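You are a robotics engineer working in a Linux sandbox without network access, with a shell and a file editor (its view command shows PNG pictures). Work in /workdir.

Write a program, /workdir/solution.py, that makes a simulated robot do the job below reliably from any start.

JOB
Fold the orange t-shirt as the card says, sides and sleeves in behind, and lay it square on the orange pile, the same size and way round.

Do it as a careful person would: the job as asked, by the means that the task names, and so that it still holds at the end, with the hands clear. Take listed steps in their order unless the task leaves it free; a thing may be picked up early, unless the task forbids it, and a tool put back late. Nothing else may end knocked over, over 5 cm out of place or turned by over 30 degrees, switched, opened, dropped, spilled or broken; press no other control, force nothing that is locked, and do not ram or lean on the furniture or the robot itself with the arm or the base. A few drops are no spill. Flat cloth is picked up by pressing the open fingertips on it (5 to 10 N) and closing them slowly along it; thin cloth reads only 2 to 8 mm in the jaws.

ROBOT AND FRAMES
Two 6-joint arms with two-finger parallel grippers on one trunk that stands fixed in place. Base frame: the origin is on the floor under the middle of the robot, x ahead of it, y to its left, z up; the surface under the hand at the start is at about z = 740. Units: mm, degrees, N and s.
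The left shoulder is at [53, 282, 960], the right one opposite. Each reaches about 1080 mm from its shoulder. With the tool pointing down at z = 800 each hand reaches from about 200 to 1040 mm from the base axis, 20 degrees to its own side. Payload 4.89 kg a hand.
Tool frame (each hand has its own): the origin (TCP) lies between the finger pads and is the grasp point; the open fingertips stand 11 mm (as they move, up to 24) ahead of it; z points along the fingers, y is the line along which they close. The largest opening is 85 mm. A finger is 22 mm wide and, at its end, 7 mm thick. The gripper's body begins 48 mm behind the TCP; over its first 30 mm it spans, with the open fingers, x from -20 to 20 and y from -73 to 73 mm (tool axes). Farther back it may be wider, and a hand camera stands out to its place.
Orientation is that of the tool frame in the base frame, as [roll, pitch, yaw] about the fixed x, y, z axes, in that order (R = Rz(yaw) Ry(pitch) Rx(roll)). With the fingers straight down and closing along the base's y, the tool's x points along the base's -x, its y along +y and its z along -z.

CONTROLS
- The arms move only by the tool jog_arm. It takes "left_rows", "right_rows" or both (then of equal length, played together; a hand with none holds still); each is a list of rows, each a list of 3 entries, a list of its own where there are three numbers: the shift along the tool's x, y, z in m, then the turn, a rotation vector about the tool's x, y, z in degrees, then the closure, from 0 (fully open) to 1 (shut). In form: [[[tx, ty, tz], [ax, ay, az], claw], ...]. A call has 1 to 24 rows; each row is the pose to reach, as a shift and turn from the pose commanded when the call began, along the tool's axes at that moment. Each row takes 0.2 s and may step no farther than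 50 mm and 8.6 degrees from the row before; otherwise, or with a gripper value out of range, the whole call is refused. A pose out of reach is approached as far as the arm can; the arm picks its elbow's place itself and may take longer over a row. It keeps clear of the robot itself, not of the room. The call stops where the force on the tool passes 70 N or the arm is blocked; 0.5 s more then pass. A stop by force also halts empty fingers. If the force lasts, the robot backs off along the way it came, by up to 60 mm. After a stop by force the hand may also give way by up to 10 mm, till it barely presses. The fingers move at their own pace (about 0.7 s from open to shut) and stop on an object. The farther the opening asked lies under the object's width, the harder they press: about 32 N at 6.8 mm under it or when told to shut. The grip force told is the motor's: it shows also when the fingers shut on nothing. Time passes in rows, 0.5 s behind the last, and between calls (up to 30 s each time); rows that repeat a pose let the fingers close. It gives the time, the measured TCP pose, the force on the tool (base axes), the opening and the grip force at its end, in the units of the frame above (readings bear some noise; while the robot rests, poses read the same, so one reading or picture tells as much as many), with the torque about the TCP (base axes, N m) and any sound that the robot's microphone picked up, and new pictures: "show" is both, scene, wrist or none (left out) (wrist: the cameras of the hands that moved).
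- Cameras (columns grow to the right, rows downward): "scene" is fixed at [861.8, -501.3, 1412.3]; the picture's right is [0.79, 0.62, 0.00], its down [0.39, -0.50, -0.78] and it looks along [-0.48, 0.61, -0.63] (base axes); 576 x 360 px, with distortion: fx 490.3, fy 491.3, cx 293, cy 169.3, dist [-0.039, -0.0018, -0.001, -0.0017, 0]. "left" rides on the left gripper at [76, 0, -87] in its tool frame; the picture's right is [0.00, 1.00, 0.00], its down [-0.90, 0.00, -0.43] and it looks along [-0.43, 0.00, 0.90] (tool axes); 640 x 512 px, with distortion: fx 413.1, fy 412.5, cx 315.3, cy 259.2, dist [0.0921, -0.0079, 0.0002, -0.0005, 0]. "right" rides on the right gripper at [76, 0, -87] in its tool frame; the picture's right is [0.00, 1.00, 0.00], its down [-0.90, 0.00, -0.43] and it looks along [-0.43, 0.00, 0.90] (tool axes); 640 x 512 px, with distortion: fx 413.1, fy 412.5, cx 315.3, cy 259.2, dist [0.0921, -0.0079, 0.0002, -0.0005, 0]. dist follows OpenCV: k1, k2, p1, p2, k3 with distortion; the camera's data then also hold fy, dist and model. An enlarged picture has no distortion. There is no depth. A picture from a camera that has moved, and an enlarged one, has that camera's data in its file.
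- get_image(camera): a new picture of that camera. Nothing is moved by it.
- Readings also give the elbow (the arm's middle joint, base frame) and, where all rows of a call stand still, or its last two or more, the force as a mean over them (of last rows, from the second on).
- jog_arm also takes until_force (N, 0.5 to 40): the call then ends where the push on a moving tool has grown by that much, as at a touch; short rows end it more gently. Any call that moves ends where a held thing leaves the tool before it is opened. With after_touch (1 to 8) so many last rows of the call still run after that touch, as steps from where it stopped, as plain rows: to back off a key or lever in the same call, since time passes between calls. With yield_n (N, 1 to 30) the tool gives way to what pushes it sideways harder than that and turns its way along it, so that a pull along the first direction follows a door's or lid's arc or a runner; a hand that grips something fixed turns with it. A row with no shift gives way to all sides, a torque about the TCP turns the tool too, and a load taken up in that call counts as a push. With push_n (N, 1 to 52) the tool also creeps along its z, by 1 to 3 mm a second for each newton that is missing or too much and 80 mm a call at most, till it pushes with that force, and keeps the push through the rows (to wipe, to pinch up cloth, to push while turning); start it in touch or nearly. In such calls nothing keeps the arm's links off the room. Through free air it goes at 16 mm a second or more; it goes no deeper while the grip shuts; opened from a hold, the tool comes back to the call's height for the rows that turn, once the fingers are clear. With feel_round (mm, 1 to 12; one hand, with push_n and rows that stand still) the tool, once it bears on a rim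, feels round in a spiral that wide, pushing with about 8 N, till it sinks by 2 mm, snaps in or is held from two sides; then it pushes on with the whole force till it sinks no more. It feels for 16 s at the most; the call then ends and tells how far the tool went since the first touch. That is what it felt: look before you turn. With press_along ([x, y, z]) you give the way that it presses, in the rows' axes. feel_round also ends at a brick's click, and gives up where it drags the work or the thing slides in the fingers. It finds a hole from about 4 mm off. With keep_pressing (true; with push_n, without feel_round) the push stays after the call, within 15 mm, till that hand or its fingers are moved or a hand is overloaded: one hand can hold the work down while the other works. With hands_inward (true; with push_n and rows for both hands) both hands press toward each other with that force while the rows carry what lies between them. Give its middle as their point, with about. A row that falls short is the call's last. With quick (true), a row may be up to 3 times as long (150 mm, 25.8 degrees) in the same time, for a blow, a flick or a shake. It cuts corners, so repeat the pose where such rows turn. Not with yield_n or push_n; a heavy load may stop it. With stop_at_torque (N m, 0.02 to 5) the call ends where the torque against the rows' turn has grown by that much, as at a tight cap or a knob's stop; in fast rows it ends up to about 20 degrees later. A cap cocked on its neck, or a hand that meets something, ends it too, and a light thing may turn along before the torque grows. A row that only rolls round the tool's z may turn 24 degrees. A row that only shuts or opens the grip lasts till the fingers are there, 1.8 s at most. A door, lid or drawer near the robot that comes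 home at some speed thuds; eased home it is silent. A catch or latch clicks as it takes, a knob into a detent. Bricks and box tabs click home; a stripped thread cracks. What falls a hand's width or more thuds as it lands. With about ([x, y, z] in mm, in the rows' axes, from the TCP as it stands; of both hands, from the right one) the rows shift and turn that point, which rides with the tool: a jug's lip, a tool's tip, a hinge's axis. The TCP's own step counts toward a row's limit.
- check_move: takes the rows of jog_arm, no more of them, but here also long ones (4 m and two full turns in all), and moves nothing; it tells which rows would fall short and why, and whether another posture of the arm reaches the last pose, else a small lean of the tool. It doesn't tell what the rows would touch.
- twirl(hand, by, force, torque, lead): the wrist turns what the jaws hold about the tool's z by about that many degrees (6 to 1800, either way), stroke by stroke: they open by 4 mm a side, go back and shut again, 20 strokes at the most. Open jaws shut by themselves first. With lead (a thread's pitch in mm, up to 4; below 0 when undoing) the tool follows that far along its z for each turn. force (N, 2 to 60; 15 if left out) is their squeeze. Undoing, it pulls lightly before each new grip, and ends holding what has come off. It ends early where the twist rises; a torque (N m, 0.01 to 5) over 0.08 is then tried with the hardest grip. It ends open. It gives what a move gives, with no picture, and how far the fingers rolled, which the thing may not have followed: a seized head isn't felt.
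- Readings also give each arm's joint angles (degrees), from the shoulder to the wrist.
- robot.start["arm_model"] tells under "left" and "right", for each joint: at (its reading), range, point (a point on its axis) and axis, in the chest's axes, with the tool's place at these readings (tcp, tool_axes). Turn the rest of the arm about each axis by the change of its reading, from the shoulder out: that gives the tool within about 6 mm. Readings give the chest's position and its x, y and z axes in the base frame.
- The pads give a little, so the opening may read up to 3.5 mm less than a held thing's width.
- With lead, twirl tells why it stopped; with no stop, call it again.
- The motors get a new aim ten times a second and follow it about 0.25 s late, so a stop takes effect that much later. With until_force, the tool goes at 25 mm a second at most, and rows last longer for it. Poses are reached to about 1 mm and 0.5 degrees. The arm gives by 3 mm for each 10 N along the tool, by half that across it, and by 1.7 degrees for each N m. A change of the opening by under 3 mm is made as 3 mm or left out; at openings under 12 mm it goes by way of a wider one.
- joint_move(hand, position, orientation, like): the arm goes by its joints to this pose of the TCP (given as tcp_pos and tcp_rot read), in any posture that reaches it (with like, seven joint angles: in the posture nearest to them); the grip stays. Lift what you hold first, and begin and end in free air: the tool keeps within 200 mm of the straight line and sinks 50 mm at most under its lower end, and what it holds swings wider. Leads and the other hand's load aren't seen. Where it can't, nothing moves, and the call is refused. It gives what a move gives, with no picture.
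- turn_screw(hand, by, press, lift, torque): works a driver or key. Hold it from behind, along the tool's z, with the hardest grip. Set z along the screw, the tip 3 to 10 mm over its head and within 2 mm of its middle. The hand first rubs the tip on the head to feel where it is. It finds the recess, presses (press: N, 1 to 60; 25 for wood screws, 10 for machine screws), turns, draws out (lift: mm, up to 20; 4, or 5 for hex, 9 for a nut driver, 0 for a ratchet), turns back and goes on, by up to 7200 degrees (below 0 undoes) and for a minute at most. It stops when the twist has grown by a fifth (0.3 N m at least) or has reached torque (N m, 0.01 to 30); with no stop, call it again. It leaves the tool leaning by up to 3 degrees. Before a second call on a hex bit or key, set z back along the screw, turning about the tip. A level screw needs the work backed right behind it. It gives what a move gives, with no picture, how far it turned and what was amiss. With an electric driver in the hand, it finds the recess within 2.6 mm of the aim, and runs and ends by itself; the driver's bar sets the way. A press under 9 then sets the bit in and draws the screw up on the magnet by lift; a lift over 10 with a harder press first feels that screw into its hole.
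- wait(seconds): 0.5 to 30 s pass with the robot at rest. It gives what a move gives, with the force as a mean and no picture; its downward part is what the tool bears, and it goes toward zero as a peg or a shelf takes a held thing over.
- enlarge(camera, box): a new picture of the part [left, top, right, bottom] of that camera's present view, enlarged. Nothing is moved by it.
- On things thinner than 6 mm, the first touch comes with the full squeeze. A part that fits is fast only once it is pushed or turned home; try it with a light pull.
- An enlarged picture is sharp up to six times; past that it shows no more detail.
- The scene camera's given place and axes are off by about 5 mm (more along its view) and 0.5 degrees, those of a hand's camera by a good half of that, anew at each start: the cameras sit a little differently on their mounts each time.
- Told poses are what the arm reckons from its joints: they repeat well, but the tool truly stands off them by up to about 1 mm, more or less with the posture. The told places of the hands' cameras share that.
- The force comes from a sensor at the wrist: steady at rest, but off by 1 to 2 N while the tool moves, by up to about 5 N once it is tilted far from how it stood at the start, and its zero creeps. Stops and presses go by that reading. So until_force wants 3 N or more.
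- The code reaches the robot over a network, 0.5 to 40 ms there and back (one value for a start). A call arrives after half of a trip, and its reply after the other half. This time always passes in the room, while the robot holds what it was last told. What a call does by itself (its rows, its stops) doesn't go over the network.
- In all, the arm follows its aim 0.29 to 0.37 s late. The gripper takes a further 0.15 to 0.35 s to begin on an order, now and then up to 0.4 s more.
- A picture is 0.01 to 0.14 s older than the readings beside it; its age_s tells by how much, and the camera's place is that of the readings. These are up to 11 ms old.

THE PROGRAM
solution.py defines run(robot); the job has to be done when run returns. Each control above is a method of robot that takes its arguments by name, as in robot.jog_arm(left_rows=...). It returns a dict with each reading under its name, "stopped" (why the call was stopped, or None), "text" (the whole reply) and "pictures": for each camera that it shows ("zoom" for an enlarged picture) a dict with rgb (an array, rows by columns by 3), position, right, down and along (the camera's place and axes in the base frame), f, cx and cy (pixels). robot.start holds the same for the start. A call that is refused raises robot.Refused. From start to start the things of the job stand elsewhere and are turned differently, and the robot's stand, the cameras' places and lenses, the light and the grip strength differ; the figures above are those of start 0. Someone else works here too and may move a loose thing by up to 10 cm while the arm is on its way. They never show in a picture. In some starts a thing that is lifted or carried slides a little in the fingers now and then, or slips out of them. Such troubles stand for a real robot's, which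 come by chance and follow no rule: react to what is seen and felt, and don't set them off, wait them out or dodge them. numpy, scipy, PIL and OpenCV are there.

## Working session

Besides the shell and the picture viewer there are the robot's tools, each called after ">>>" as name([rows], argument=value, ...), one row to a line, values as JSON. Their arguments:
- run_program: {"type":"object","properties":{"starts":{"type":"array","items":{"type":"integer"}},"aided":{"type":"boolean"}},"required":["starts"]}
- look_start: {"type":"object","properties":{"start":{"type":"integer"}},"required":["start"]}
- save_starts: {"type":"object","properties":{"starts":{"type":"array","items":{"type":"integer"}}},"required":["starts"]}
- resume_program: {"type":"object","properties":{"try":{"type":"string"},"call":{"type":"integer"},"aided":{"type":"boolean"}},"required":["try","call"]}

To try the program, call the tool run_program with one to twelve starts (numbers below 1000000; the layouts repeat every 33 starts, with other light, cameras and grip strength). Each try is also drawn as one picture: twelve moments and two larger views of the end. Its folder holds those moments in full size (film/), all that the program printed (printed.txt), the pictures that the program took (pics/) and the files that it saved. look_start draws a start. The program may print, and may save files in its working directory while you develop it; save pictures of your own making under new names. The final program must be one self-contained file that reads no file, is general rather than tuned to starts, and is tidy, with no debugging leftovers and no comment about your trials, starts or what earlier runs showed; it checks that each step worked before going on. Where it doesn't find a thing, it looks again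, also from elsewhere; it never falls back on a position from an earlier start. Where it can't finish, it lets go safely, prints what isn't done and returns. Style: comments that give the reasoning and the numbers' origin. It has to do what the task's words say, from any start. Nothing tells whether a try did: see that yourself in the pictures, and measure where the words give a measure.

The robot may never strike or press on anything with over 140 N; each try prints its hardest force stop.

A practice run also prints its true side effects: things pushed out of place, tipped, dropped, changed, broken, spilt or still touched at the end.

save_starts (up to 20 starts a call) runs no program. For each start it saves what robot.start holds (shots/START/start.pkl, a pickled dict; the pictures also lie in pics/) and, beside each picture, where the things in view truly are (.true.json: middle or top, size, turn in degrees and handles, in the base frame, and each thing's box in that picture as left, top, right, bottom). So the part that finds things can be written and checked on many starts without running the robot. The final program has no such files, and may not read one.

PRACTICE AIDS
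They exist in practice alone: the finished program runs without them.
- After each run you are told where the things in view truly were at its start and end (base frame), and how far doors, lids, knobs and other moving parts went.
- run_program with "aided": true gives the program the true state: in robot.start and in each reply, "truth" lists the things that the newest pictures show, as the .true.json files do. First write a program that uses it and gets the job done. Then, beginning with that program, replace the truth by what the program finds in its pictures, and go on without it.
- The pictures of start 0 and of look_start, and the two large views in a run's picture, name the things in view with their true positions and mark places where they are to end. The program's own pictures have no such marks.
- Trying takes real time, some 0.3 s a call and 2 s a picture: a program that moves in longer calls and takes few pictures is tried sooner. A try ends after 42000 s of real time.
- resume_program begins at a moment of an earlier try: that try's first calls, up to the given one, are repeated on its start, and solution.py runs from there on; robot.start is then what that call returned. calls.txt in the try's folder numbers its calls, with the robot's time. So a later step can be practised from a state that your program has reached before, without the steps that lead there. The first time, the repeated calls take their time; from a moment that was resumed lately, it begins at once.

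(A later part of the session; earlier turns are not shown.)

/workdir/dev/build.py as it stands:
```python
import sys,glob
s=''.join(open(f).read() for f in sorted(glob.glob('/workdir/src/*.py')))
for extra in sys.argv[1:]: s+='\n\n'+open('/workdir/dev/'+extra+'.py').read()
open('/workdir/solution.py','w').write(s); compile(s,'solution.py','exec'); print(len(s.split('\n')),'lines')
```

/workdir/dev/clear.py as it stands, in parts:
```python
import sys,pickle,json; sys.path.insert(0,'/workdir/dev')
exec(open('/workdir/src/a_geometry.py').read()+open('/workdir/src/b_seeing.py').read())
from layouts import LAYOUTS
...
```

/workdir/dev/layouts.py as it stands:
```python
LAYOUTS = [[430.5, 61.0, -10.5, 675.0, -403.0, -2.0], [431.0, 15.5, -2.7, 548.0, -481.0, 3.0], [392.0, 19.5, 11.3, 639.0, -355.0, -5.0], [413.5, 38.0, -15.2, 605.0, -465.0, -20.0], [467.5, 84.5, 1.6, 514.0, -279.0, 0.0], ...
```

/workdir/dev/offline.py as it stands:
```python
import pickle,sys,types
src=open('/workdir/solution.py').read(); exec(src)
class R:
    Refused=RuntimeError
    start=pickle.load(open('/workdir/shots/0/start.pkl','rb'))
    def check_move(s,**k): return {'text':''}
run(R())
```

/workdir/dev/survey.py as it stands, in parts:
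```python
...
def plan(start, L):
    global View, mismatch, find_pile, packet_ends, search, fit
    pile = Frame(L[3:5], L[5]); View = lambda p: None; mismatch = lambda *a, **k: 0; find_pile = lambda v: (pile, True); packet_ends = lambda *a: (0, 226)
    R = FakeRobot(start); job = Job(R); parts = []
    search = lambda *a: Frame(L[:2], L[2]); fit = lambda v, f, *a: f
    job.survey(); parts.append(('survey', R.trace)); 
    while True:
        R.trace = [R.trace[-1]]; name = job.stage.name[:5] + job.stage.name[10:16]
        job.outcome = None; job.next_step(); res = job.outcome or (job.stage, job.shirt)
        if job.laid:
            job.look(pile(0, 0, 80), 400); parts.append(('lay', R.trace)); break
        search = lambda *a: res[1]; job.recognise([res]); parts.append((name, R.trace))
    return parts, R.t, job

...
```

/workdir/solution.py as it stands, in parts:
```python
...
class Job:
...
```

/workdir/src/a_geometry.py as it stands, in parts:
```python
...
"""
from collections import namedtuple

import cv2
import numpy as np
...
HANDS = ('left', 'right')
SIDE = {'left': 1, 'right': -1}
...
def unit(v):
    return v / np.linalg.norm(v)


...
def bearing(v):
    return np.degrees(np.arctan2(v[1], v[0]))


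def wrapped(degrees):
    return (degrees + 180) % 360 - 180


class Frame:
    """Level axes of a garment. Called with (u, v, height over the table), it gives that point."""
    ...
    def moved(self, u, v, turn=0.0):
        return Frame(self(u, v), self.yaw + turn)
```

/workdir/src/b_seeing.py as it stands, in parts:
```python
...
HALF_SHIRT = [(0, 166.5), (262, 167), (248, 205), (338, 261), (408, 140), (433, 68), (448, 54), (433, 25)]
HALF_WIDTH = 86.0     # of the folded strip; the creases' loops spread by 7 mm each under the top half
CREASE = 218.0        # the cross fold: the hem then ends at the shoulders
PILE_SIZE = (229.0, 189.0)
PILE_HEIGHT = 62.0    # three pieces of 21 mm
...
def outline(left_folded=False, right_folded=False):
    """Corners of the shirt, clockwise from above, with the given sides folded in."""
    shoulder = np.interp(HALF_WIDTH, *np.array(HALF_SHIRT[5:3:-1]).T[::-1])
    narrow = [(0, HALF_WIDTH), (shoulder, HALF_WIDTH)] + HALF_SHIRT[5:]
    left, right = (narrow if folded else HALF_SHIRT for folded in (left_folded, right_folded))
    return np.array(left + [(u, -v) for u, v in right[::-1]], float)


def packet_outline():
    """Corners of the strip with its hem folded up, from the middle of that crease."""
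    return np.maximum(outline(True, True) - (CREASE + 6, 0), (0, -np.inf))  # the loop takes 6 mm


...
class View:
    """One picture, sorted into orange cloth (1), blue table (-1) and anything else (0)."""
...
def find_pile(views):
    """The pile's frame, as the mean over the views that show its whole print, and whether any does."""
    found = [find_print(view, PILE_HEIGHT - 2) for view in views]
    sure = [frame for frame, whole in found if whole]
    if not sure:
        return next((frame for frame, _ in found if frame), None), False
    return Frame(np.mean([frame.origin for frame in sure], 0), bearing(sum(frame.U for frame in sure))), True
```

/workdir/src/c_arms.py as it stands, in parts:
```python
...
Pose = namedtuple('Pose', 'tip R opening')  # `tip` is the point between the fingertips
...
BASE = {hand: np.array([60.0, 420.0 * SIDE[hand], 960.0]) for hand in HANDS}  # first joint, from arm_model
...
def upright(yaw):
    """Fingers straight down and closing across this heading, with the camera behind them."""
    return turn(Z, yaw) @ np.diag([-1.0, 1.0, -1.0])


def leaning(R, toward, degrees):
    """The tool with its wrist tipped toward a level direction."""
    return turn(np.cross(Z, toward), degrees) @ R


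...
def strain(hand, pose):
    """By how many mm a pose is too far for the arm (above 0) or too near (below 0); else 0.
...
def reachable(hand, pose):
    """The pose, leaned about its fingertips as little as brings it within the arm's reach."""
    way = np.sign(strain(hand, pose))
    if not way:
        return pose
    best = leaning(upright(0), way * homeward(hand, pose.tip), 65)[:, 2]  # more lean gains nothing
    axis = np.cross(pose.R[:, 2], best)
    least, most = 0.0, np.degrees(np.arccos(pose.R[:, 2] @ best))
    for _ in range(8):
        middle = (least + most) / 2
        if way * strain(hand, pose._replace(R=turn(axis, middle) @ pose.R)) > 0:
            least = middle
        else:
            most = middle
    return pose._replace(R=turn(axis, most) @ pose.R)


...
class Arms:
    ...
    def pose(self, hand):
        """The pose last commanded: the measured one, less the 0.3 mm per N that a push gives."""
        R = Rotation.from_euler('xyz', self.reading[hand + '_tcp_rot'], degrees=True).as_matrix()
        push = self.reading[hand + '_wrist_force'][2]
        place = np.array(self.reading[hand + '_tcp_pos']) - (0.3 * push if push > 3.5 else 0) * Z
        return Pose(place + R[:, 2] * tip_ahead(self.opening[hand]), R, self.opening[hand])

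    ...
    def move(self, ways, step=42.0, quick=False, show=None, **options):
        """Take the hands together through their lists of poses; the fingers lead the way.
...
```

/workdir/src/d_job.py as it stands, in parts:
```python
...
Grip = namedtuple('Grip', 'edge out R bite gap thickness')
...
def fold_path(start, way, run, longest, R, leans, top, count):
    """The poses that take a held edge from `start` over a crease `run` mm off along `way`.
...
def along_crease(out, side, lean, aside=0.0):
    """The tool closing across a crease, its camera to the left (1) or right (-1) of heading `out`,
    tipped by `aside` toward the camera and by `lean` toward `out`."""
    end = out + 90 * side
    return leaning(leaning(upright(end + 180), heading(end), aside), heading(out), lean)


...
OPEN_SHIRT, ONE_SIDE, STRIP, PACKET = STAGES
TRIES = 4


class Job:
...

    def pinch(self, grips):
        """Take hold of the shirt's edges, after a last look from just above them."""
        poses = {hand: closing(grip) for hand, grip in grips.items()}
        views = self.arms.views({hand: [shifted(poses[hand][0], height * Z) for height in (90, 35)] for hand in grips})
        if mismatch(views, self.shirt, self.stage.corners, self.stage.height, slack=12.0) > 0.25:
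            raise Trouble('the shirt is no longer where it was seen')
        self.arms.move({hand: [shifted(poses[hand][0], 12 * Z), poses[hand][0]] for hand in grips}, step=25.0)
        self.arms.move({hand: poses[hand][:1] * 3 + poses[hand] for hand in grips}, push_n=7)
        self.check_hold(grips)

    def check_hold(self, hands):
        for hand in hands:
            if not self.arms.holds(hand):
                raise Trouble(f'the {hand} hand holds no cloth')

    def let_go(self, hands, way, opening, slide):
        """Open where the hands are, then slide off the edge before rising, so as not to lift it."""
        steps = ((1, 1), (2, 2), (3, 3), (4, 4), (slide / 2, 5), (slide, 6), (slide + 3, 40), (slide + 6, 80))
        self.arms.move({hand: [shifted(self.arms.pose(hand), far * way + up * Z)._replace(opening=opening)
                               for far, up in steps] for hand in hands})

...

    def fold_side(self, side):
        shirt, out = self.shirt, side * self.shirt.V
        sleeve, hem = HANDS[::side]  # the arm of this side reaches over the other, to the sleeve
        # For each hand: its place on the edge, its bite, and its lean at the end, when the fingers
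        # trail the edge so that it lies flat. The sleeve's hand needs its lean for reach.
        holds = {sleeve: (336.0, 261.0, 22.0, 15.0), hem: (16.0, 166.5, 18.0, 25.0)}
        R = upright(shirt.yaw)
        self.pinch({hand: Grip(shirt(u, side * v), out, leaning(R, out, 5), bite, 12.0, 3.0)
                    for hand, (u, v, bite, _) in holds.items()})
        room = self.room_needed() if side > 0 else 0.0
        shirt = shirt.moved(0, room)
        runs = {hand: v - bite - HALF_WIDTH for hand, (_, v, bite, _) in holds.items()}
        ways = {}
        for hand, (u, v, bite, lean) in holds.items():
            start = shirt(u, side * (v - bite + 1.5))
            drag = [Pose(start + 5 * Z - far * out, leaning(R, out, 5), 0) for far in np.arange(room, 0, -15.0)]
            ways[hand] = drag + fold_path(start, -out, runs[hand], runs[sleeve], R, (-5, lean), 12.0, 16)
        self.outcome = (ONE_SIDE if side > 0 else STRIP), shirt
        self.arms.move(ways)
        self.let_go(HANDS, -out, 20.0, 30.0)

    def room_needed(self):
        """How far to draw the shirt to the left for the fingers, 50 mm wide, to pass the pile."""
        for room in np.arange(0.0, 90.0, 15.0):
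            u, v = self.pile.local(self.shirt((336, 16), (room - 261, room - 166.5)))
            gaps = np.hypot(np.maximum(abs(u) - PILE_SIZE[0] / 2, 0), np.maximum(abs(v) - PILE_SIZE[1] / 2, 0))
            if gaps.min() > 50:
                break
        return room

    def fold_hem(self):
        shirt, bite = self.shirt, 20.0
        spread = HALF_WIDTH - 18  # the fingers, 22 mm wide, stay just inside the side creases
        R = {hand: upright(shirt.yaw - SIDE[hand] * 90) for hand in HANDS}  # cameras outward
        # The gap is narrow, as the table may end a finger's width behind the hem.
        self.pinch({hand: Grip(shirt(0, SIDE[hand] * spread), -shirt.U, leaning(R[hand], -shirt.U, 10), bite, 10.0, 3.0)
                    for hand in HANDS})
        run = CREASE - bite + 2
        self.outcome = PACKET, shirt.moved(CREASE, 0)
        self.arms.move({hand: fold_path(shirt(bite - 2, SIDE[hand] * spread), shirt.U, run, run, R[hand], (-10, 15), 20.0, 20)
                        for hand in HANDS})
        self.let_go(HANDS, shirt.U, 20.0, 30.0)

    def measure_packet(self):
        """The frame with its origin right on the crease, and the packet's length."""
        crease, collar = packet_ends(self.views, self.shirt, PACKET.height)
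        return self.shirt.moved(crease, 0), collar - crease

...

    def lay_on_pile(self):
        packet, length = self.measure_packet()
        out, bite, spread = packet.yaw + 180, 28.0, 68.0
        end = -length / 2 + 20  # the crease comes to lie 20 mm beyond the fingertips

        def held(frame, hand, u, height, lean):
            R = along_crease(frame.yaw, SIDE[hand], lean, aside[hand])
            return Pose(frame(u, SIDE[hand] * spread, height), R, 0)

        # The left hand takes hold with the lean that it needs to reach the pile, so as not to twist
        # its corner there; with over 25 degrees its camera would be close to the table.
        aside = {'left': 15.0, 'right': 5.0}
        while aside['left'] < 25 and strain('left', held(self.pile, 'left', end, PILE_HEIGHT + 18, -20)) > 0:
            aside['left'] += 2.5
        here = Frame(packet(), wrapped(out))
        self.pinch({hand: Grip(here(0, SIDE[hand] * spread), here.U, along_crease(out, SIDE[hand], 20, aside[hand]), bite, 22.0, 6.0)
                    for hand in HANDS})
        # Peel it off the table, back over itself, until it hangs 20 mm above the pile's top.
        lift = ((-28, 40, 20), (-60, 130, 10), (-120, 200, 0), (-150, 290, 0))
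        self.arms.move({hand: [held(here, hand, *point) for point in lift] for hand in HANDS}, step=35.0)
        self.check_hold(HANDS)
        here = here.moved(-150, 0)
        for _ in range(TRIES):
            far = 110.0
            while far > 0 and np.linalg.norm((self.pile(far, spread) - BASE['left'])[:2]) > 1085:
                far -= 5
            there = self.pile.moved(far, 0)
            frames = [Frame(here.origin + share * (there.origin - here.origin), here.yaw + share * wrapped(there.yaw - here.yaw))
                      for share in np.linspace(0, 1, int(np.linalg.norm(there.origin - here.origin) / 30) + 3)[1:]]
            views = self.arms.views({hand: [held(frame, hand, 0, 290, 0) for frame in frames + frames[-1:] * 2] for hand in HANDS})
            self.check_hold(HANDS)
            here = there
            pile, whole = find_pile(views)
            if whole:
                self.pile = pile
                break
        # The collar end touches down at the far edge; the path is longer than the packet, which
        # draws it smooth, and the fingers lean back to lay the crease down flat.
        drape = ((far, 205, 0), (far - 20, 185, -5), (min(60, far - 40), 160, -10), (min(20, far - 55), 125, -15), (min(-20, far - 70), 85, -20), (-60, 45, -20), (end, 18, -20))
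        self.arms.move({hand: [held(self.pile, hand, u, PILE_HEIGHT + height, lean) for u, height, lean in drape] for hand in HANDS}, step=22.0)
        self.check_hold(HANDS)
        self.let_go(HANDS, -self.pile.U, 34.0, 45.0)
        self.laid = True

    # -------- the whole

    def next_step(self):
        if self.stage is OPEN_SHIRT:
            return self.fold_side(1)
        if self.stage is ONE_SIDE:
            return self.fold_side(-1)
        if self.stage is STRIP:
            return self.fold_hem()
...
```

View /workdir/dev/v.png

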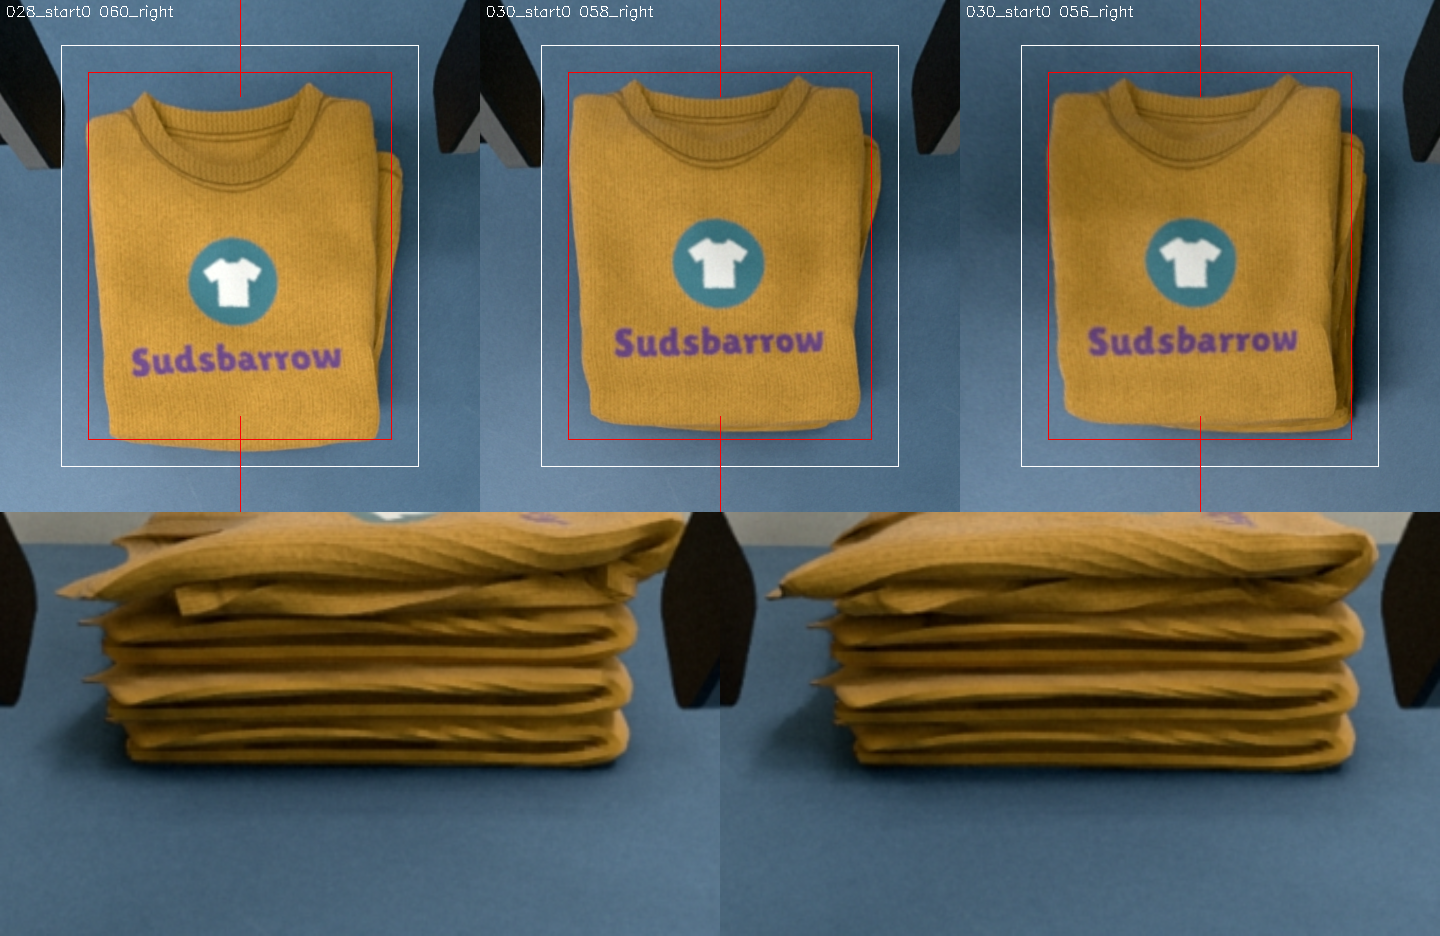

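```bash
cd /workdir && cp -r src /tmp/src_v1 && python3 - <<'EOF'
import re
def sub(f, a, b):
    s = open(f).read(); assert s.count(a) == 1, (f, a, s.count(a)); open(f, 'w').write(s.replace(a, b))
B, D = 'src/b_seeing.py', 'src/d_job.py'
sub(B, '''HALF_WIDTH = 86.0     # of the folded strip; the creases' loops spread by 7 mm each under the top half
CREASE = 218.0        # the cross fold: the hem then ends at the shoulders
''', '''# The side creases, by their distance from the middle. They close in toward the hem, whose short
# flaps spring open by some 14 mm while the packet hangs, and which must stay hidden under the collar.
AT_HEM, AT_SHOULDER = 74.0, 90.0
SHOULDER = 425.0      # where they meet the shoulder seams
CREASE = 213.0        # the cross fold: the hem then ends just under the shoulders
''')
sub(B, '''    shoulder = np.interp(HALF_WIDTH, *np.array(HALF_SHIRT[5:3:-1]).T[::-1])
    narrow = [(0, HALF_WIDTH), (shoulder, HALF_WIDTH)] + HALF_SHIRT[5:]
''', '''    narrow = [(0, AT_HEM), (SHOULDER, AT_SHOULDER)] + HALF_SHIRT[5:]
''')
sub(B, '''    return np.maximum(outline(True, True) - (CREASE + 6, 0), (0, -np.inf))  # the loop takes 6 mm
''', '''    corners = outline(True, True) - (CREASE + 6, 0)  # the loop takes 6 mm
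    corners[[0, -1]] = (0, (AT_HEM + AT_SHOULDER) / 2), (0, -(AT_HEM + AT_SHOULDER) / 2)
    return corners
''')
s = open(D).read()
a, b = s.index('    def fold_side(self, side):'), s.index('    def room_needed(self):')
s = s[:a] + '''    def fold_side(self, side):
        crease = self.shirt.moved(0, side * AT_HEM, side * bearing((SHOULDER, AT_SHOULDER - AT_HEM)))
        out, R = side * crease.V, upright(crease.yaw)
        sleeve, hem = HANDS[::side]  # the arm of this side reaches over the other, to the sleeve
        grips = {hand: Grip(self.shirt(u, side * v), out, leaning(R, out, 5), bite, 12.0, 3.0)
                 for hand, u, v, bite in ((sleeve, 336.0, 261.0, 22.0), (hem, 16.0, 166.5, 18.0))}
        self.pinch(grips)
        room = self.room_needed() if side > 0 else 0.0
        runs = {hand: (grip.edge - crease.origin) @ out - grip.bite for hand, grip in grips.items()}
        ways = {}
        # At the end the fingers trail the edge so that it lies flat; the sleeve's hand, far out, less.
        for hand, lean in ((sleeve, 15.0), (hem, 25.0)):
            start = grips[hand].edge + (room + 1.5 - grips[hand].bite) * out
            drag = [Pose(start + 5 * Z - far * out, grips[hand].R, 0) for far in np.arange(room, 0, -15.0)]
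            ways[hand] = drag + fold_path(start, -out, runs[hand], runs[sleeve], R, (-5, lean), 12.0, 16)
        self.outcome = (ONE_SIDE if side > 0 else STRIP), self.shirt.moved(0, room)
        self.arms.move(ways)
        self.let_go(HANDS, -out, 20.0, 30.0)

''' + s[b:]
s = s.replace('spread = HALF_WIDTH - 18 ', 'spread = AT_HEM - 16 ')
a, b = s.index('    def lay_on_pile(self):'), s.index('    # -------- the whole')
s = s[:a] + '''    def lay_on_pile(self):
        packet, length = self.measure_packet()
        here = Frame(packet(), wrapped(packet.yaw + 180))  # heading as it will lie, face up
        far = self.landing()
        # The left hand takes hold tipped aside as it will have to be at the pile, so as not to
        # twist its corner there. With more than 25 degrees its camera would be close to the table.
        aside = {'left': min(25.0, reaching_aside(self.pile, far, HANGING, SLANT, 12.0)), 'right': 12.0}

        def carry(points, step, show=None):
            """Take the crease's middle through (frame, u, height, lean), both hands leaning alike."""
            self.arms.move({hand: [Pose(frame(u, SIDE[hand] * SPREAD, height), along_crease(
                frame.yaw, SIDE[hand], lean, reaching_aside(frame, u, height, lean, aside[hand]) if hand == 'left' else aside[hand]), 0)
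                for frame, u, height, lean in points] for hand in HANDS}, step=step, show=show)
            self.check_hold(HANDS)

        self.pinch({hand: Grip(here(0, SIDE[hand] * SPREAD), here.U, along_crease(here.yaw, SIDE[hand], 12, aside[hand]), 36.0, 16.0, 6.0)
                    for hand in HANDS}, push=9)
        # Peel it off the table, back over itself.
        carry([(here, *point) for point in ((-36, 40, 12), (-60, 130, 5), (-120, 200, 0), (-150, HANGING, 0))], 35.0)
        # Beside the pile the cameras see its print past the hanging packet.
        beside = self.pile.moved(far, 90)
        carry([(frame, 0, HANGING, 0) for frame in frames_between(here.moved(-150, 0), beside)], 42.0, 'wrist')
        pile, whole = find_pile([View(self.arms.reading['pictures'][hand]) for hand in HANDS])
        if whole and np.linalg.norm(pile.origin - self.pile.origin) > 15:  # more than this view errs
            self.pile = pile
            far = self.landing()
        carry([(frame, 0, HANGING, SLANT) for frame in frames_between(beside, self.pile.moved(far, 0))[1:]], 30.0)
        # The collar sinks past the far edge (end on to the pile it would curl under) and is drawn
        # up over it, which smooths both layers. The crease comes to lie 25 mm beyond the fingertips.
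        end = 25 - length / 2
        drape = ((far, 200, SLANT), (far - 5, 180, SLANT), (min(70, far - 20), 160, SLANT), (min(25, far - 40), 128, SLANT),
                 (min(-20, far - 60), 88, SLANT), (-58, 50, -28), (end, 18, -25))
        carry([(self.pile, u, PILE_HEIGHT + height, lean) for u, height, lean in drape], 22.0)
        self.let_go(HANDS, -self.pile.U, 34.0, 45.0)
        self.laid = True

    def landing(self):
        """How far along the pile the packet is to hang: 105 mm, or as far as the left arm reaches."""
        far = 105.0
        while far > 0 and np.linalg.norm((self.pile(far, SPREAD) - BASE['left'])[:2]) > 1085:
            far -= 5
        return far

''' + s[b:]
s = s.replace('def pinch(self, grips):', 'def pinch(self, grips, push=7):').replace('push_n=7)', 'push_n=push)')
s = s.replace('''TRIES = 4
''', '''TRIES = 4
''')
open(D, 'w').write(s)
open('src/c_arms.py', 'a').write('''

SPREAD = 65.0    # from the middle of the packet's crease to each hand: the fingers stay just inside its corners
HANGING = 295.0  # fingertips over the table: the packet, 205 mm below them, then clears the pile
SLANT = -35.0    # leaning back like this, the fingers put the hanging collar 25 mm farther out


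def reaching_aside(frame, u, height, lean, least):
    """How far the left hand has to tip aside to reach its corner of the crease, at this lean."""
    for aside in np.arange(least, 60.0):
        if strain('left', Pose(frame(u, SPREAD, height), along_crease(frame.yaw, 1, lean, aside), 0)) <= 0:
            break
    return aside


def frames_between(start, goal):
    """Frames every 30 mm on the way, so that the hands keep their distance; then a rest."""
    way, angle = goal.origin - start.origin, wrapped(goal.yaw - start.yaw)
    shares = np.linspace(0, 1, int(np.linalg.norm(way) / 30) + 3)[1:]
    return [Frame(start.origin + share * way, start.yaw + share * angle) for share in (*shares, 1, 1)]
''')
EOF
sed -i 's/View = lambda p: None;/View = lambda p: None;/' dev/survey.py && python3 dev/build.py survey && time python3 dev/offline.py | tail -40
```

```text
812 lines
0 [430.5, 61.0, -10.5, 675.0, -403.0, -2.0] sim 94 s cpu 0.2 turned [736.  -4.] 178
1 [431.0, 15.5, -2.7, 548.0, -481.0, 3.0] sim 96 s cpu 0.2 turned [757.   9.] 183
2 [392.0, 19.5, 11.3, 639.0, -355.0, -5.0] sim 96 s cpu 0.2 turned [690.   6.] 175
3 [413.5, 38.0, -15.2, 605.0, -465.0, -20.0] sim 96 s cpu 0.2 turned [709. -28.] 170
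4 [467.5, 84.5, 1.6, 514.0, -279.0, 0.0] sim 92 s cpu 0.2 turned [792.  35.] 180
5 [289.0, -52.5, -2.2, 521.0, -560.0, -25.0] sim 95 s cpu 0.2 turned [685. -33.] 170
6 [390.0, -38.5, 3.4, 703.0, -498.0, 27.0] sim 93 s cpu 0.2 turned [711.  27.] 190
7 [400.0, 43.5, -19.0, 613.0, -468.0, 24.0] sim 95 s cpu 0.2 turned [680.  32.] 190
8 [382.5, -22.0, 18.1, 611.0, -407.0, -28.0] sim 102 s cpu 0.2 turned [676.  -6.] 170
9 [491.0, -74.5, -1.6, 595.0, -422.0, 9.0] sim 92 s cpu 0.2 turned [822.  24.] 189
10 [339.0, 110.5, -16.4, 494.0, -372.0, -10.0] sim 94 s cpu 0.2 turned [678. -25.] 170
11 [398.5, 93.0, 7.1, 624.0, -365.0, -13.0] sim 103 s cpu 0.2 turned [708.  43.] 170
12 [412.0, -5.5, 9.7, 581.0, -365.0, 0.0] sim 94 s cpu 0.2 turned [715.  -2.] 180
13 [321.5, 64.5, 2.2, 646.0, -420.0, 2.0] sim 94 s cpu 0.2 turned [674.  37.] 182
14 [433.0, 98.0, -16.5, 509.0, -365.0, -7.0] sim 94 s cpu 0.2 turned [722. -17.] 173
15 [356.0, 8.5, 8.5, 557.0, -437.0, 5.0] sim 95 s cpu 0.2 turned [673.  16.] 185
16 [415.5, -23.5, -5.7, 659.0, -474.0, 11.0] sim 93 s cpu 0.2 turned [732.  29.] 190
17 [376.5, -41.5, -1.5, 531.0, -477.0, 20.0] sim 96 s cpu 0.2 turned [705.  28.] 190
18 [498.5, 82.5, 2.3, 599.0, -353.0, -5.0] sim 93 s cpu 0.2 turned [822.  22.] 175
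19 [424.0, -111.5, 12.7, 547.0, -443.0, -23.0] sim 96 s cpu 0.2 turned [723. -34.] 170
20 [418.0, -68.5, 1.8, 606.0, -448.0, 16.0] sim 92 s cpu 0.2 turned [746.  27.] 190
21 [334.0, 84.0, 11.5, 523.0, -271.0, 17.0] sim 99 s cpu 0.2 turned [670. 135.] 190
22 [415.5, -46.5, -0.9, 653.0, -503.0, 26.0] sim 93 s cpu 0.2 turned [746.  27.] 190
23 [437.0, 127.0, -18.4, 530.0, -362.0, 4.0] sim 98 s cpu 0.2 turned [717.  22.] 184
24 [405.5, 76.5, 12.7, 584.0, -357.0, -8.0] sim 96 s cpu 0.2 turned [700.  62.] 172
25 [521.0, 83.0, 7.6, 711.0, -395.0, 19.0] sim 95 s cpu 0.2 turned [824.  94.] 190
26 [391.0, -35.0, -3.4, 558.0, -450.0, -5.0] sim 96 s cpu 0.2 turned [720. -16.] 175
27 [452.5, -73.5, 0.2, 600.0, -395.0, 10.0] sim 92 s cpu 0.2 turned [786.  26.] 190
28 [427.5, 40.5, 5.7, 676.0, -395.0, 0.0] sim 94 s cpu 0.2 turned [741.  12.] 180
29 [378.5, 135.5, 10.8, 521.0, -348.0, 24.0] sim 96 s cpu 0.2 turned [672. 163.] 190
30 [381.0, 74.0, -3.8, 519.0, -397.0, -21.0] sim 94 s cpu 0.2 turned [700. -28.] 170
31 [324.5, 146.0, -7.4, 604.0, -409.0, 27.0] sim 97 s cpu 0.2 turned [670.  87.] 190<string>:344: RuntimeWarning: invalid value encountered in arccos
numpy/linalg/_linalg.py:2431: RuntimeWarning: invalid value encountered in det
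  r = _umath_linalg.det(a, signature=signature)
Traceback (most recent call last):
  File "/workdir/dev/offline.py", line 7, in <module>
    run(R())
    ~~~^^^^^
  File "<string>", line 801, in run
  File "<string>", line 791, in plan
  File "<string>", line 732, in next_step
  File "<string>", line 704, in lay_on_pile
  File "<string>", line 688, in carry
  File "<string>", line 412, in move
  File "<string>", line 404, in route
  File "<string>", line 395, in between
  File "<string>", line 391, in length
  File "<string>", line 392, in <genexpr>
  File "<string>", line 309, in swing
  File "scipy/spatial/transform/_rotation.pyx", line 1159, in scipy.spatial.transform._rotation.Rotation.from_matrix
numpy.linalg.LinAlgError: SVD did not converge

real	0m7.537s
user	0m7.603s
sys	0m0.065s
```

```bash
cd /workdir && python3 - <<'EOF'
def sub(f, a, b):
    s = open(f).read(); assert s.count(a) == 1, (f, a, s.count(a)); open(f, 'w').write(s.replace(a, b))
C='src/c_arms.py'
sub(C, '''    axis = np.cross(pose.R[:, 2], best)
    least, most = 0.0, np.degrees(np.arccos(pose.R[:, 2] @ best))
''', '''    axis = np.cross(pose.R[:, 2], best)
    least, most = 0.0, np.degrees(np.arctan2(np.linalg.norm(axis), pose.R[:, 2] @ best))
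''')
sub('src/a_geometry.py', "return v / np.linalg.norm(v)", "return v / max(np.linalg.norm(v), 1e-12)")
EOF
python3 dev/build.py survey && python3 dev/offline.py | tail -2 && cat > /tmp/t.py <<'EOF'
import sys; sys.path.insert(0,'/workdir/dev')
from layouts import LAYOUTS
exec(open('/workdir/solution.py').read())
for k,L in enumerate(LAYOUTS):
    j=Job.__new__(Job); j.pile=Frame(L[3:5],L[5]); far=j.landing()
    print(k,L[3:],far,[reaching_aside(j.pile,u,h,l,0) for u,h,l in ((far,295,-35),(far,262,-35),(25,190,-35),(-58,112,-28),(-88,80,-25))], [round(strain('right',Pose(j.pile(u,-65,h),along_crease(j.pile.yaw,-1,l,12),0))) for u,h,l in ((far,295,-35),(25,190,-35),(-20,150,-35),(-88,80,-25),(-133,90,-25))])
EOF
python3 /tmp/t.py
```

```text
812 lines
31 [324.5, 146.0, -7.4, 604.0, -409.0, 27.0] sim 97 s cpu 0.2 turned [670.  87.] 190
32 [486.0, -104.5, 3.4, 805.0, -470.0, 19.0] sim 93 s cpu 0.3 turned [808.  27.] 190
0 [675.0, -403.0, -2.0] 105.0 [np.float64(29.0), np.float64(25.0), np.float64(2.0), np.float64(0.0), np.float64(0.0)] [0, 0, 0, 0, 0]
1 [548.0, -481.0, 3.0] 105.0 [np.float64(21.0), np.float64(18.0), np.float64(5.0), np.float64(0.0), np.float64(0.0)] [0, 0, 0, 0, 0]
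2 [639.0, -355.0, -5.0] 105.0 [np.float64(7.0), np.float64(4.0), np.float64(0.0), np.float64(0.0), np.float64(0.0)] [0, 0, 0, 0, 0]
3 [605.0, -465.0, -20.0] 100.0 [np.float64(59.0), np.float64(59.0), np.float64(4.0), np.float64(0.0), np.float64(0.0)] [0, 0, 0, 0, 0]
4 [514.0, -279.0, 0.0] 105.0 [np.float64(0.0), np.float64(0.0), np.float64(0.0), np.float64(0.0), np.float64(0.0)] [0, 0, 0, -28, -73]
5 [521.0, -560.0, -25.0] 50.0 [np.float64(59.0), np.float64(59.0), np.float64(25.0), np.float64(0.0), np.float64(0.0)] [0, 0, 0, -1, -45]
6 [703.0, -498.0, 27.0] 105.0 [np.float64(49.0), np.float64(47.0), np.float64(39.0), np.float64(35.0), np.float64(35.0)] [0, 0, 0, 0, 0]
7 [613.0, -468.0, 24.0] 105.0 [np.float64(25.0), np.float64(22.0), np.float64(17.0), np.float64(15.0), np.float64(14.0)] [0, 0, 0, 0, 0]
8 [611.0, -407.0, -28.0] 105.0 [np.float64(59.0), np.float64(59.0), np.float64(0.0), np.float64(0.0), np.float64(0.0)] [0, 0, 0, 0, -4]
9 [595.0, -422.0, 9.0] 105.0 [np.float64(13.0), np.float64(11.0), np.float64(0.0), np.float64(0.0), np.float64(0.0)] [0, 0, 0, 0, 0]
10 [494.0, -372.0, -10.0] 105.0 [np.float64(0.0), np.float64(0.0), np.float64(0.0), np.float64(0.0), np.float64(0.0)] [0, 0, -35, -64, -109]
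11 [624.0, -365.0, -13.0] 105.0 [np.float64(9.0), np.float64(5.0), np.float64(0.0), np.float64(0.0), np.float64(0.0)] [0, 0, 0, 0, 0]
12 [581.0, -365.0, 0.0] 105.0 [np.float64(0.0), np.float64(0.0), np.float64(0.0), np.float64(0.0), np.float64(0.0)] [0, 0, 0, 0, 0]
13 [646.0, -420.0, 2.0] 105.0 [np.float64(24.0), np.float64(21.0), np.float64(3.0), np.float64(0.0), np.float64(0.0)] [0, 0, 0, 0, 0]
14 [509.0, -365.0, -7.0] 105.0 [np.float64(0.0), np.float64(0.0), np.float64(0.0), np.float64(0.0), np.float64(0.0)] [0, 0, -15, -44, -89]
15 [557.0, -437.0, 5.0] 105.0 [np.float64(11.0), np.float64(9.0), np.float64(0.0), np.float64(0.0), np.float64(0.0)] [0, 0, 0, 0, 0]
16 [659.0, -474.0, 11.0] 105.0 [np.float64(38.0), np.float64(35.0), np.float64(20.0), np.float64(12.0), np.float64(10.0)] [0, 0, 0, 0, 0]
17 [531.0, -477.0, 20.0] 105.0 [np.float64(17.0), np.float64(14.0), np.float64(9.0), np.float64(7.0), np.float64(7.0)] [0, 0, 0, 0, 0]
18 [599.0, -353.0, -5.0] 105.0 [np.float64(0.0), np.float64(0.0), np.float64(0.0), np.float64(0.0), np.float64(0.0)] [0, 0, 0, 0, 0]
19 [547.0, -443.0, -23.0] 105.0 [np.float64(24.0), np.float64(19.0), np.float64(0.0), np.float64(0.0), np.float64(0.0)] [0, 0, 0, -21, -65]
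20 [606.0, -448.0, 16.0] 105.0 [np.float64(20.0), np.float64(17.0), np.float64(9.0), np.float64(4.0), np.float64(3.0)] [0, 0, 0, 0, 0]
21 [523.0, -271.0, 17.0] 105.0 [np.float64(0.0), np.float64(0.0), np.float64(0.0), np.float64(0.0), np.float64(0.0)] [0, 0, 0, 0, -17]
22 [653.0, -503.0, 26.0] 105.0 [np.float64(39.0), np.float64(37.0), np.float64(31.0), np.float64(29.0), np.float64(29.0)] [0, 0, 0, 0, 0]
23 [530.0, -362.0, 4.0] 105.0 [np.float64(0.0), np.float64(0.0), np.float64(0.0), np.float64(0.0), np.float64(0.0)] [0, 0, 0, 0, -36]
24 [584.0, -357.0, -8.0] 105.0 [np.float64(0.0), np.float64(0.0), np.float64(0.0), np.float64(0.0), np.float64(0.0)] [0, 0, 0, 0, -17]
25 [711.0, -395.0, 19.0] 105.0 [np.float64(25.0), np.float64(23.0), np.float64(12.0), np.float64(6.0), np.float64(5.0)] [0, 0, 0, 0, 0]
26 [558.0, -450.0, -5.0] 105.0 [np.float64(17.0), np.float64(14.0), np.float64(0.0), np.float64(0.0), np.float64(0.0)] [0, 0, 0, 0, -8]
27 [600.0, -395.0, 10.0] 105.0 [np.float64(8.0), np.float64(5.0), np.float64(0.0), np.float64(0.0), np.float64(0.0)] [0, 0, 0, 0, 0]
28 [676.0, -395.0, 0.0] 105.0 [np.float64(25.0), np.float64(22.0), np.float64(1.0), np.float64(0.0), np.float64(0.0)] [0, 0, 0, 0, 0]
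29 [521.0, -348.0, 24.0] 105.0 [np.float64(0.0), np.float64(0.0), np.float64(0.0), np.float64(0.0), np.float64(0.0)] [0, 0, 0, 0, 0]
30 [519.0, -397.0, -21.0] 105.0 [np.float64(0.0), np.float64(0.0), np.float64(0.0), np.float64(0.0), np.float64(0.0)] [0, 0, -25, -53, -96]
31 [604.0, -409.0, 27.0] 105.0 [np.float64(12.0), np.float64(10.0), np.float64(6.0), np.float64(4.0), np.float64(4.0)] [0, 0, 0, 0, 0]
32 [805.0, -470.0, 19.0] 0.0 [np.float64(59.0), np.float64(59.0), np.float64(59.0), np.float64(42.0), np.float64(38.0)] [0, 0, 0, 0, 0]
```

>>> run_program(starts=[0], aided=true)

```text
start 0: the program ran to its end; ended at 9 s after 396 calls; force stops 0; side effects: none; picture: runs/031_start0/film.png
truly, at the start (base frame, mm): orange t-shirt middle [658.0, 19.0, 742.0], its own corners (two of the hem, then the upper outer ends) [[400.0, -103.0, 742.0], [461.0, 225.0, 742.0], [817.0, 246.0, 743.0], [725.0, -250.0, 743.0]], the middle of its top edge [857.0, -18.0, 742.0], 100% lying open; folded orange t-shirt middle [675.0, -403.0, 792.0], turned -92.0 degrees; folded orange t-shirt middle [681.0, -399.0, 771.0], turned -91.0 degrees; folded orange t-shirt middle [675.0, -407.0, 750.0], turned -94.0 degrees
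truly, at the end (base frame, mm): orange t-shirt middle [658.0, 19.0, 742.0], its own corners (two of the hem, then the upper outer ends) [[400.0, -103.0, 742.0], [461.0, 225.0, 742.0], [817.0, 246.0, 743.0], [725.0, -250.0, 743.0]], the middle of its top edge [857.0, -18.0, 742.0], 100% lying open; folded orange t-shirt middle [675.0, -403.0, 792.0], turned -92.0 degrees; folded orange t-shirt middle [681.0, -399.0, 771.0], turned -91.0 degrees; folded orange t-shirt middle [675.0, -407.0, 750.0], turned -94.0 degrees
8.0, -16.5, 509.0, -365.0, -7.0] sim 94 s cpu 0.2 turned [722. -17.] 173
15 [356.0, 8.5, 8.5, 557.0, -437.0, 5.0] sim 95 s cpu 0.2 turned [673.  16.] 185
    lay 90/101 [[409.0, -380.0, 846.0], [421.0, -519.0, 846.0]] left : row 20 (row 20: the arm would meet the other arm; short by 5.0 mm and 0.0 degrees; no clear posture reaches the last pose from here)
16 [415.5, -23.5, -5.7, 659.0, -474.0, 11.0] sim 93 s cpu 0.2 turned [732.  29.] 190
17 [376.5, -41.5, -1.5, 531.0, -477.0, 20.0] sim 96 s cpu 0.2 turned [705.  28.] 190
    lay 82/103 [[464.0, -425.0, 896.0], [512.0, -558.0, 897.0]] left : row 17, 18 (row 17: the arm would meet the other arm; short by 18.0 mm and 1.0 degrees; no clear posture reaches the last pose from here) | right : row 18, 20 (row 18: the arm would meet the other arm; short by 69.0 mm and 8.0 degrees; another posture of the arm reaches the last pose)
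18 [498.5, 82.5, 2.3, 599.0, -353.0, -5.0] sim 93 s cpu 0.2 turned [822.  22.] 175
19 [424.0, -111.5, 12.7, 547.0, -443.0, -23.0] sim 96 s cpu 0.2 turned [723. -34.] 170
20 [418.0, -68.5, 1.8, 606.0, -448.0, 16.0] sim 92 s cpu 0.2 turned [746.  27.] 190
21 [334.0, 84.0, 11.5, 523.0, -271.0, 17.0] sim 99 s cpu 0.2 turned [670. 135.] 190
22 [415.5, -46.5, -0.9, 653.0, -503.0, 26.0] sim 93 s cpu 0.2 turned [746.  27.] 190
23 [437.0, 127.0, -18.4, 530.0, -362.0, 4.0] sim 98 s cpu 0.2 turned [717.  22.] 184
24 [405.5, 76.5, 12.7, 584.0, -357.0, -8.0] sim 96 s cpu 0.2 turned [700.  62.] 172
25 [521.0, 83.0, 7.6, 711.0, -395.0, 19.0] sim 95 s cpu 0.2 turned [824.  94.] 190
26 [391.0, -35.0, -3.4, 558.0, -450.0, -5.0] sim 96 s cpu 0.2 turned [720. -16.] 175
27 [452.5, -73.5, 0.2, 600.0, -395.0, 10.0] sim 92 s cpu 0.2 turned [786.  26.] 190
28 [427.5, 40.5, 5.7, 676.0, -395.0, 0.0] sim 94 s cpu 0.2 turned [741.  12.] 180
29 [378.5, 135.5, 10.8, 521.0, -348.0, 24.0] sim 96 s cpu 0.2 turned [672. 163.] 190
    lay 92/103 [[363.0, -342.0, 846.0], [419.0, -470.0, 846.0]] left : row 20 (row 20: the arm would meet the other arm; short by 33.0 mm and 0.0 degrees; another posture of the arm reaches the last pose) | right : row 20 (row 20: the arm would meet the other arm; short by 33.0 mm and 0.0 degrees; another posture of the arm reaches the last pose)
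30 [381.0, 74.0, -3.8, 519.0, -397.0, -21.0] sim 94 s cpu 0.2 turned [700. -28.] 170
31 [324.5, 146.0, -7.4, 604.0, -409.0, 27.0] sim 97 s cpu 0.2 turned [670.  87.] 190
32 [486.0, -104.5, 3.4, 805.0, -470.0, 19.0] sim 93 s cpu 0.2 turned [808.  27.] 190
```

```bash
cd /workdir && grep -B1 -E '^    ' runs/031_start0/printed.txt | grep -v '^--' | cut -c1-260
```

```text
1 [431.0, 15.5, -2.7, 548.0, -481.0, 3.0] sim 96 s cpu 0.2 turned [757.   9.] 183
    lay 90/101 [[402.0, -415.0, 845.0], [409.0, -558.0, 846.0]] left : row 20 (row 20: the arm would meet the other arm; short by 8.0 mm and 0.0 degrees; no clear posture reaches the last pose from here)
15 [356.0, 8.5, 8.5, 557.0, -437.0, 5.0] sim 95 s cpu 0.2 turned [673.  16.] 185
    lay 90/101 [[409.0, -380.0, 846.0], [421.0, -519.0, 846.0]] left : row 20 (row 20: the arm would meet the other arm; short by 5.0 mm and 0.0 degrees; no clear posture reaches the last pose from here)
17 [376.5, -41.5, -1.5, 531.0, -477.0, 20.0] sim 96 s cpu 0.2 turned [705.  28.] 190
    lay 82/103 [[464.0, -425.0, 896.0], [512.0, -558.0, 897.0]] left : row 17, 18 (row 17: the arm would meet the other arm; short by 18.0 mm and 1.0 degrees; no clear posture reaches the last pose from here) | right : row 18, 20 (row 18: the arm would meet th
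29 [378.5, 135.5, 10.8, 521.0, -348.0, 24.0] sim 96 s cpu 0.2 turned [672. 163.] 190
    lay 92/103 [[363.0, -342.0, 846.0], [419.0, -470.0, 846.0]] left : row 20 (row 20: the arm would meet the other arm; short by 33.0 mm and 0.0 degrees; another posture of the arm reaches the last pose) | right : row 20 (row 20: the arm would meet the other 
```

```bash
cd /workdir && python3 - <<'EOF'
C, D = 'src/c_arms.py', 'src/d_job.py'
s = open(C).read()
a, b = s.index('SPREAD = 65.0'), s.index('def frames_between')
s = s[:a] + '''SPREAD = 65.0    # from the middle of the packet's crease to each hand: the fingers stay just inside its corners
HANGING = 295.0  # fingertips over the table: the packet, 205 mm below them, then clears the pile
SLANT = -35.0    # leaning back like this, the fingers put the hanging collar 25 mm farther out
# Tipped apart, the wrists clear each other. The left hand needs most to reach the pile; with any
# more its camera would be close to the table, and the right hand's close to the pile.
ASIDE = {'left': 25.0, 'right': 12.0}
# Changes of both hands' lean and of the left hand's tip aside, the mildest first. The latter counts
# more, as it twists a corner of the packet.
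STANCES = sorted(product(np.arange(-30, 31, 2.5), np.arange(0, 36, 2.5)), key=lambda s: s[0] ** 2 + 3 * s[1] ** 2)


def at_corners(frame, u, height, lean):
    """Both hands' poses at the corners of the crease, and whether the arms reach them.

    The hands always lean alike, or the layers would hang askew and land so.
    """
    def stance(more_lean, more_aside):
        aside = dict(ASIDE, left=ASIDE['left'] + more_aside)
        return {hand: Pose(frame(u, SIDE[hand] * SPREAD, height), along_crease(frame.yaw, SIDE[hand], lean + more_lean, aside[hand]), 0)
                for hand in HANDS}

    for changes in STANCES:
        poses = stance(*changes)
        if not any(strain(*entry) for entry in poses.items()):
            return poses, True
    return stance(0, 0), False


''' + s[b:]
open(C, 'w').write(s)
s = open(D).read()
a, b = s.index("        far = self.landing()\n        # The left hand takes"), s.index("        self.pinch({hand: Grip(here(0, SIDE[hand] * SPREAD)")
s = s[:a] + '''        far = self.landing()

        def carry(points, step, show=None):
            rows = [at_corners(*point)[0] for point in points]
            self.arms.move({hand: [row[hand] for row in rows] for hand in HANDS}, step=step, show=show)
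            self.check_hold(HANDS)

''' + s[b:]
s = s.replace('12, aside[hand]), 36.0', '12, ASIDE[hand]), 36.0')
s = s.replace("while far > 0 and np.linalg.norm((self.pile(far, SPREAD) - BASE['left'])[:2]) > 1085:", "while far > -20 and not at_corners(self.pile, far, HANGING, SLANT)[1]:")
open(D, 'w').write(s)
s = open('src/a_geometry.py').read().replace('from collections import namedtuple\n', 'from collections import namedtuple\nfrom itertools import product\n'); open('src/a_geometry.py', 'w').write(s)
EOF
python3 dev/build.py survey && cat > /tmp/t.py <<'EOF'
import sys,time; sys.path.insert(0,'/workdir/dev')
from layouts import LAYOUTS
exec(open('/workdir/solution.py').read())
def st(F,*a):
    p,ok=at_corners(F,*a); R=p['left'].R; y=R[:,1]*np.sign(R[:,1]@F.U)
    return (-round(np.degrees(np.arcsin(y[2]))), round(np.degrees(np.arcsin(-R[:,2]@F.V)))) if ok else None
for k,L in enumerate(LAYOUTS):
    t=time.time(); j=Job.__new__(Job); j.pile=Frame(L[3:5],L[5]); far=j.landing()
    print(k,L[3:],far,st(j.pile.moved(far,90),0,295,0),[st(j.pile,u,h,l) for u,h,l in ((far,295,-35),(far,262,-35),(min(25,far-40),190,-35),(-58,112,-28),(-88,80,-25))], '%.1f'%(time.time()-t))
EOF
python3 /tmp/t.py
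```

```text
823 lines
0 [675.0, -403.0, -2.0] 105.0 (-15, 28) [(-40, 25), (-35, 25), (-35, 25), (-28, 25), (-25, 25)] 0.0
1 [548.0, -481.0, 3.0] 105.0 (0, 25) [(-35, 25), (-35, 25), (-35, 25), (-28, 25), (-25, 25)] 0.0
2 [639.0, -355.0, -5.0] 105.0 (-5, 25) [(-35, 25), (-35, 25), (-35, 25), (-28, 25), (-25, 25)] 0.0
3 [605.0, -465.0, -20.0] 105.0 None [(-55, 27), (-52, 27), (-35, 25), (-28, 25), (-25, 25)] 0.1
4 [514.0, -279.0, 0.0] 105.0 (0, 25) [(-35, 25), (-35, 25), (-35, 25), (-23, 25), (-18, 25)] 0.0
5 [521.0, -560.0, -25.0] 65.0 None [(-60, 33), (-57, 30), (-35, 25), (-28, 25), (-22, 25)] 0.5
6 [703.0, -498.0, 27.0] 105.0 (0, 30) [(-35, 50), (-35, 48), (-35, 40), (-28, 35), (-25, 35)] 0.1
7 [613.0, -468.0, 24.0] 105.0 (0, 25) [(-35, 25), (-35, 25), (-35, 25), (-28, 25), (-25, 25)] 0.0
8 [611.0, -407.0, -28.0] 105.0 None [(-45, 25), (-43, 25), (-35, 25), (-28, 25), (-25, 25)] 0.1
9 [595.0, -422.0, 9.0] 105.0 (0, 25) [(-35, 25), (-35, 25), (-35, 25), (-28, 25), (-25, 25)] 0.0
10 [494.0, -372.0, -10.0] 105.0 (0, 25) [(-35, 25), (-35, 25), (-35, 25), (-16, 25), (-10, 25)] 0.0
11 [624.0, -365.0, -13.0] 105.0 (-13, 25) [(-35, 25), (-35, 25), (-35, 25), (-28, 25), (-25, 25)] 0.0
12 [581.0, -365.0, 0.0] 105.0 (0, 25) [(-35, 25), (-35, 25), (-35, 25), (-28, 25), (-25, 25)] 0.0
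13 [646.0, -420.0, 2.0] 105.0 (-7, 27) [(-35, 25), (-35, 25), (-35, 25), (-28, 25), (-25, 25)] 0.0
14 [509.0, -365.0, -7.0] 105.0 (0, 25) [(-35, 25), (-35, 25), (-35, 25), (-21, 25), (-13, 25)] 0.0
15 [557.0, -437.0, 5.0] 105.0 (0, 25) [(-35, 25), (-35, 25), (-35, 25), (-28, 25), (-25, 25)] 0.0
16 [659.0, -474.0, 11.0] 105.0 (-10, 28) [(-48, 33), (-40, 32), (-35, 25), (-28, 25), (-25, 25)] 0.0
17 [531.0, -477.0, 20.0] 105.0 (0, 25) [(-35, 25), (-35, 25), (-35, 25), (-28, 25), (-25, 25)] 0.0
18 [599.0, -353.0, -5.0] 105.0 (0, 25) [(-35, 25), (-35, 25), (-35, 25), (-28, 25), (-25, 25)] 0.0
19 [547.0, -443.0, -23.0] 105.0 (-22, 28) [(-35, 25), (-35, 25), (-35, 25), (-26, 25), (-18, 25)] 0.0
20 [606.0, -448.0, 16.0] 105.0 (0, 25) [(-35, 25), (-35, 25), (-35, 25), (-28, 25), (-25, 25)] 0.0
21 [523.0, -271.0, 17.0] 105.0 (0, 25) [(-35, 25), (-35, 25), (-35, 25), (-28, 25), (-25, 25)] 0.0
22 [653.0, -503.0, 26.0] 105.0 (0, 25) [(-35, 40), (-35, 38), (-35, 33), (-28, 30), (-25, 30)] 0.0
23 [530.0, -362.0, 4.0] 105.0 (0, 25) [(-35, 25), (-35, 25), (-35, 25), (-28, 25), (-25, 25)] 0.0
24 [584.0, -357.0, -8.0] 105.0 (0, 25) [(-35, 25), (-35, 25), (-35, 25), (-28, 25), (-25, 25)] 0.0
25 [711.0, -395.0, 19.0] 105.0 (0, 25) [(-35, 25), (-35, 25), (-35, 25), (-28, 25), (-25, 25)] 0.0
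26 [558.0, -450.0, -5.0] 105.0 (-5, 25) [(-35, 25), (-35, 25), (-35, 25), (-28, 25), (-25, 25)] 0.0
27 [600.0, -395.0, 10.0] 105.0 (0, 25) [(-35, 25), (-35, 25), (-35, 25), (-28, 25), (-25, 25)] 0.0
28 [676.0, -395.0, 0.0] 105.0 (-13, 28) [(-35, 25), (-35, 25), (-35, 25), (-28, 25), (-25, 25)] 0.0
29 [521.0, -348.0, 24.0] 105.0 (0, 25) [(-35, 25), (-35, 25), (-35, 25), (-28, 25), (-25, 25)] 0.0
30 [519.0, -397.0, -21.0] 105.0 (-8, 28) [(-35, 25), (-35, 25), (-35, 25), (-18, 25), (-10, 25)] 0.0
31 [604.0, -409.0, 27.0] 105.0 (0, 25) [(-35, 25), (-35, 25), (-35, 25), (-28, 25), (-25, 25)] 0.0
32 [805.0, -470.0, 19.0] -5.0 (-8, 35) [(-45, 60), (-38, 58), (-35, 45), (-28, 42), (-28, 38)] 1.3
```

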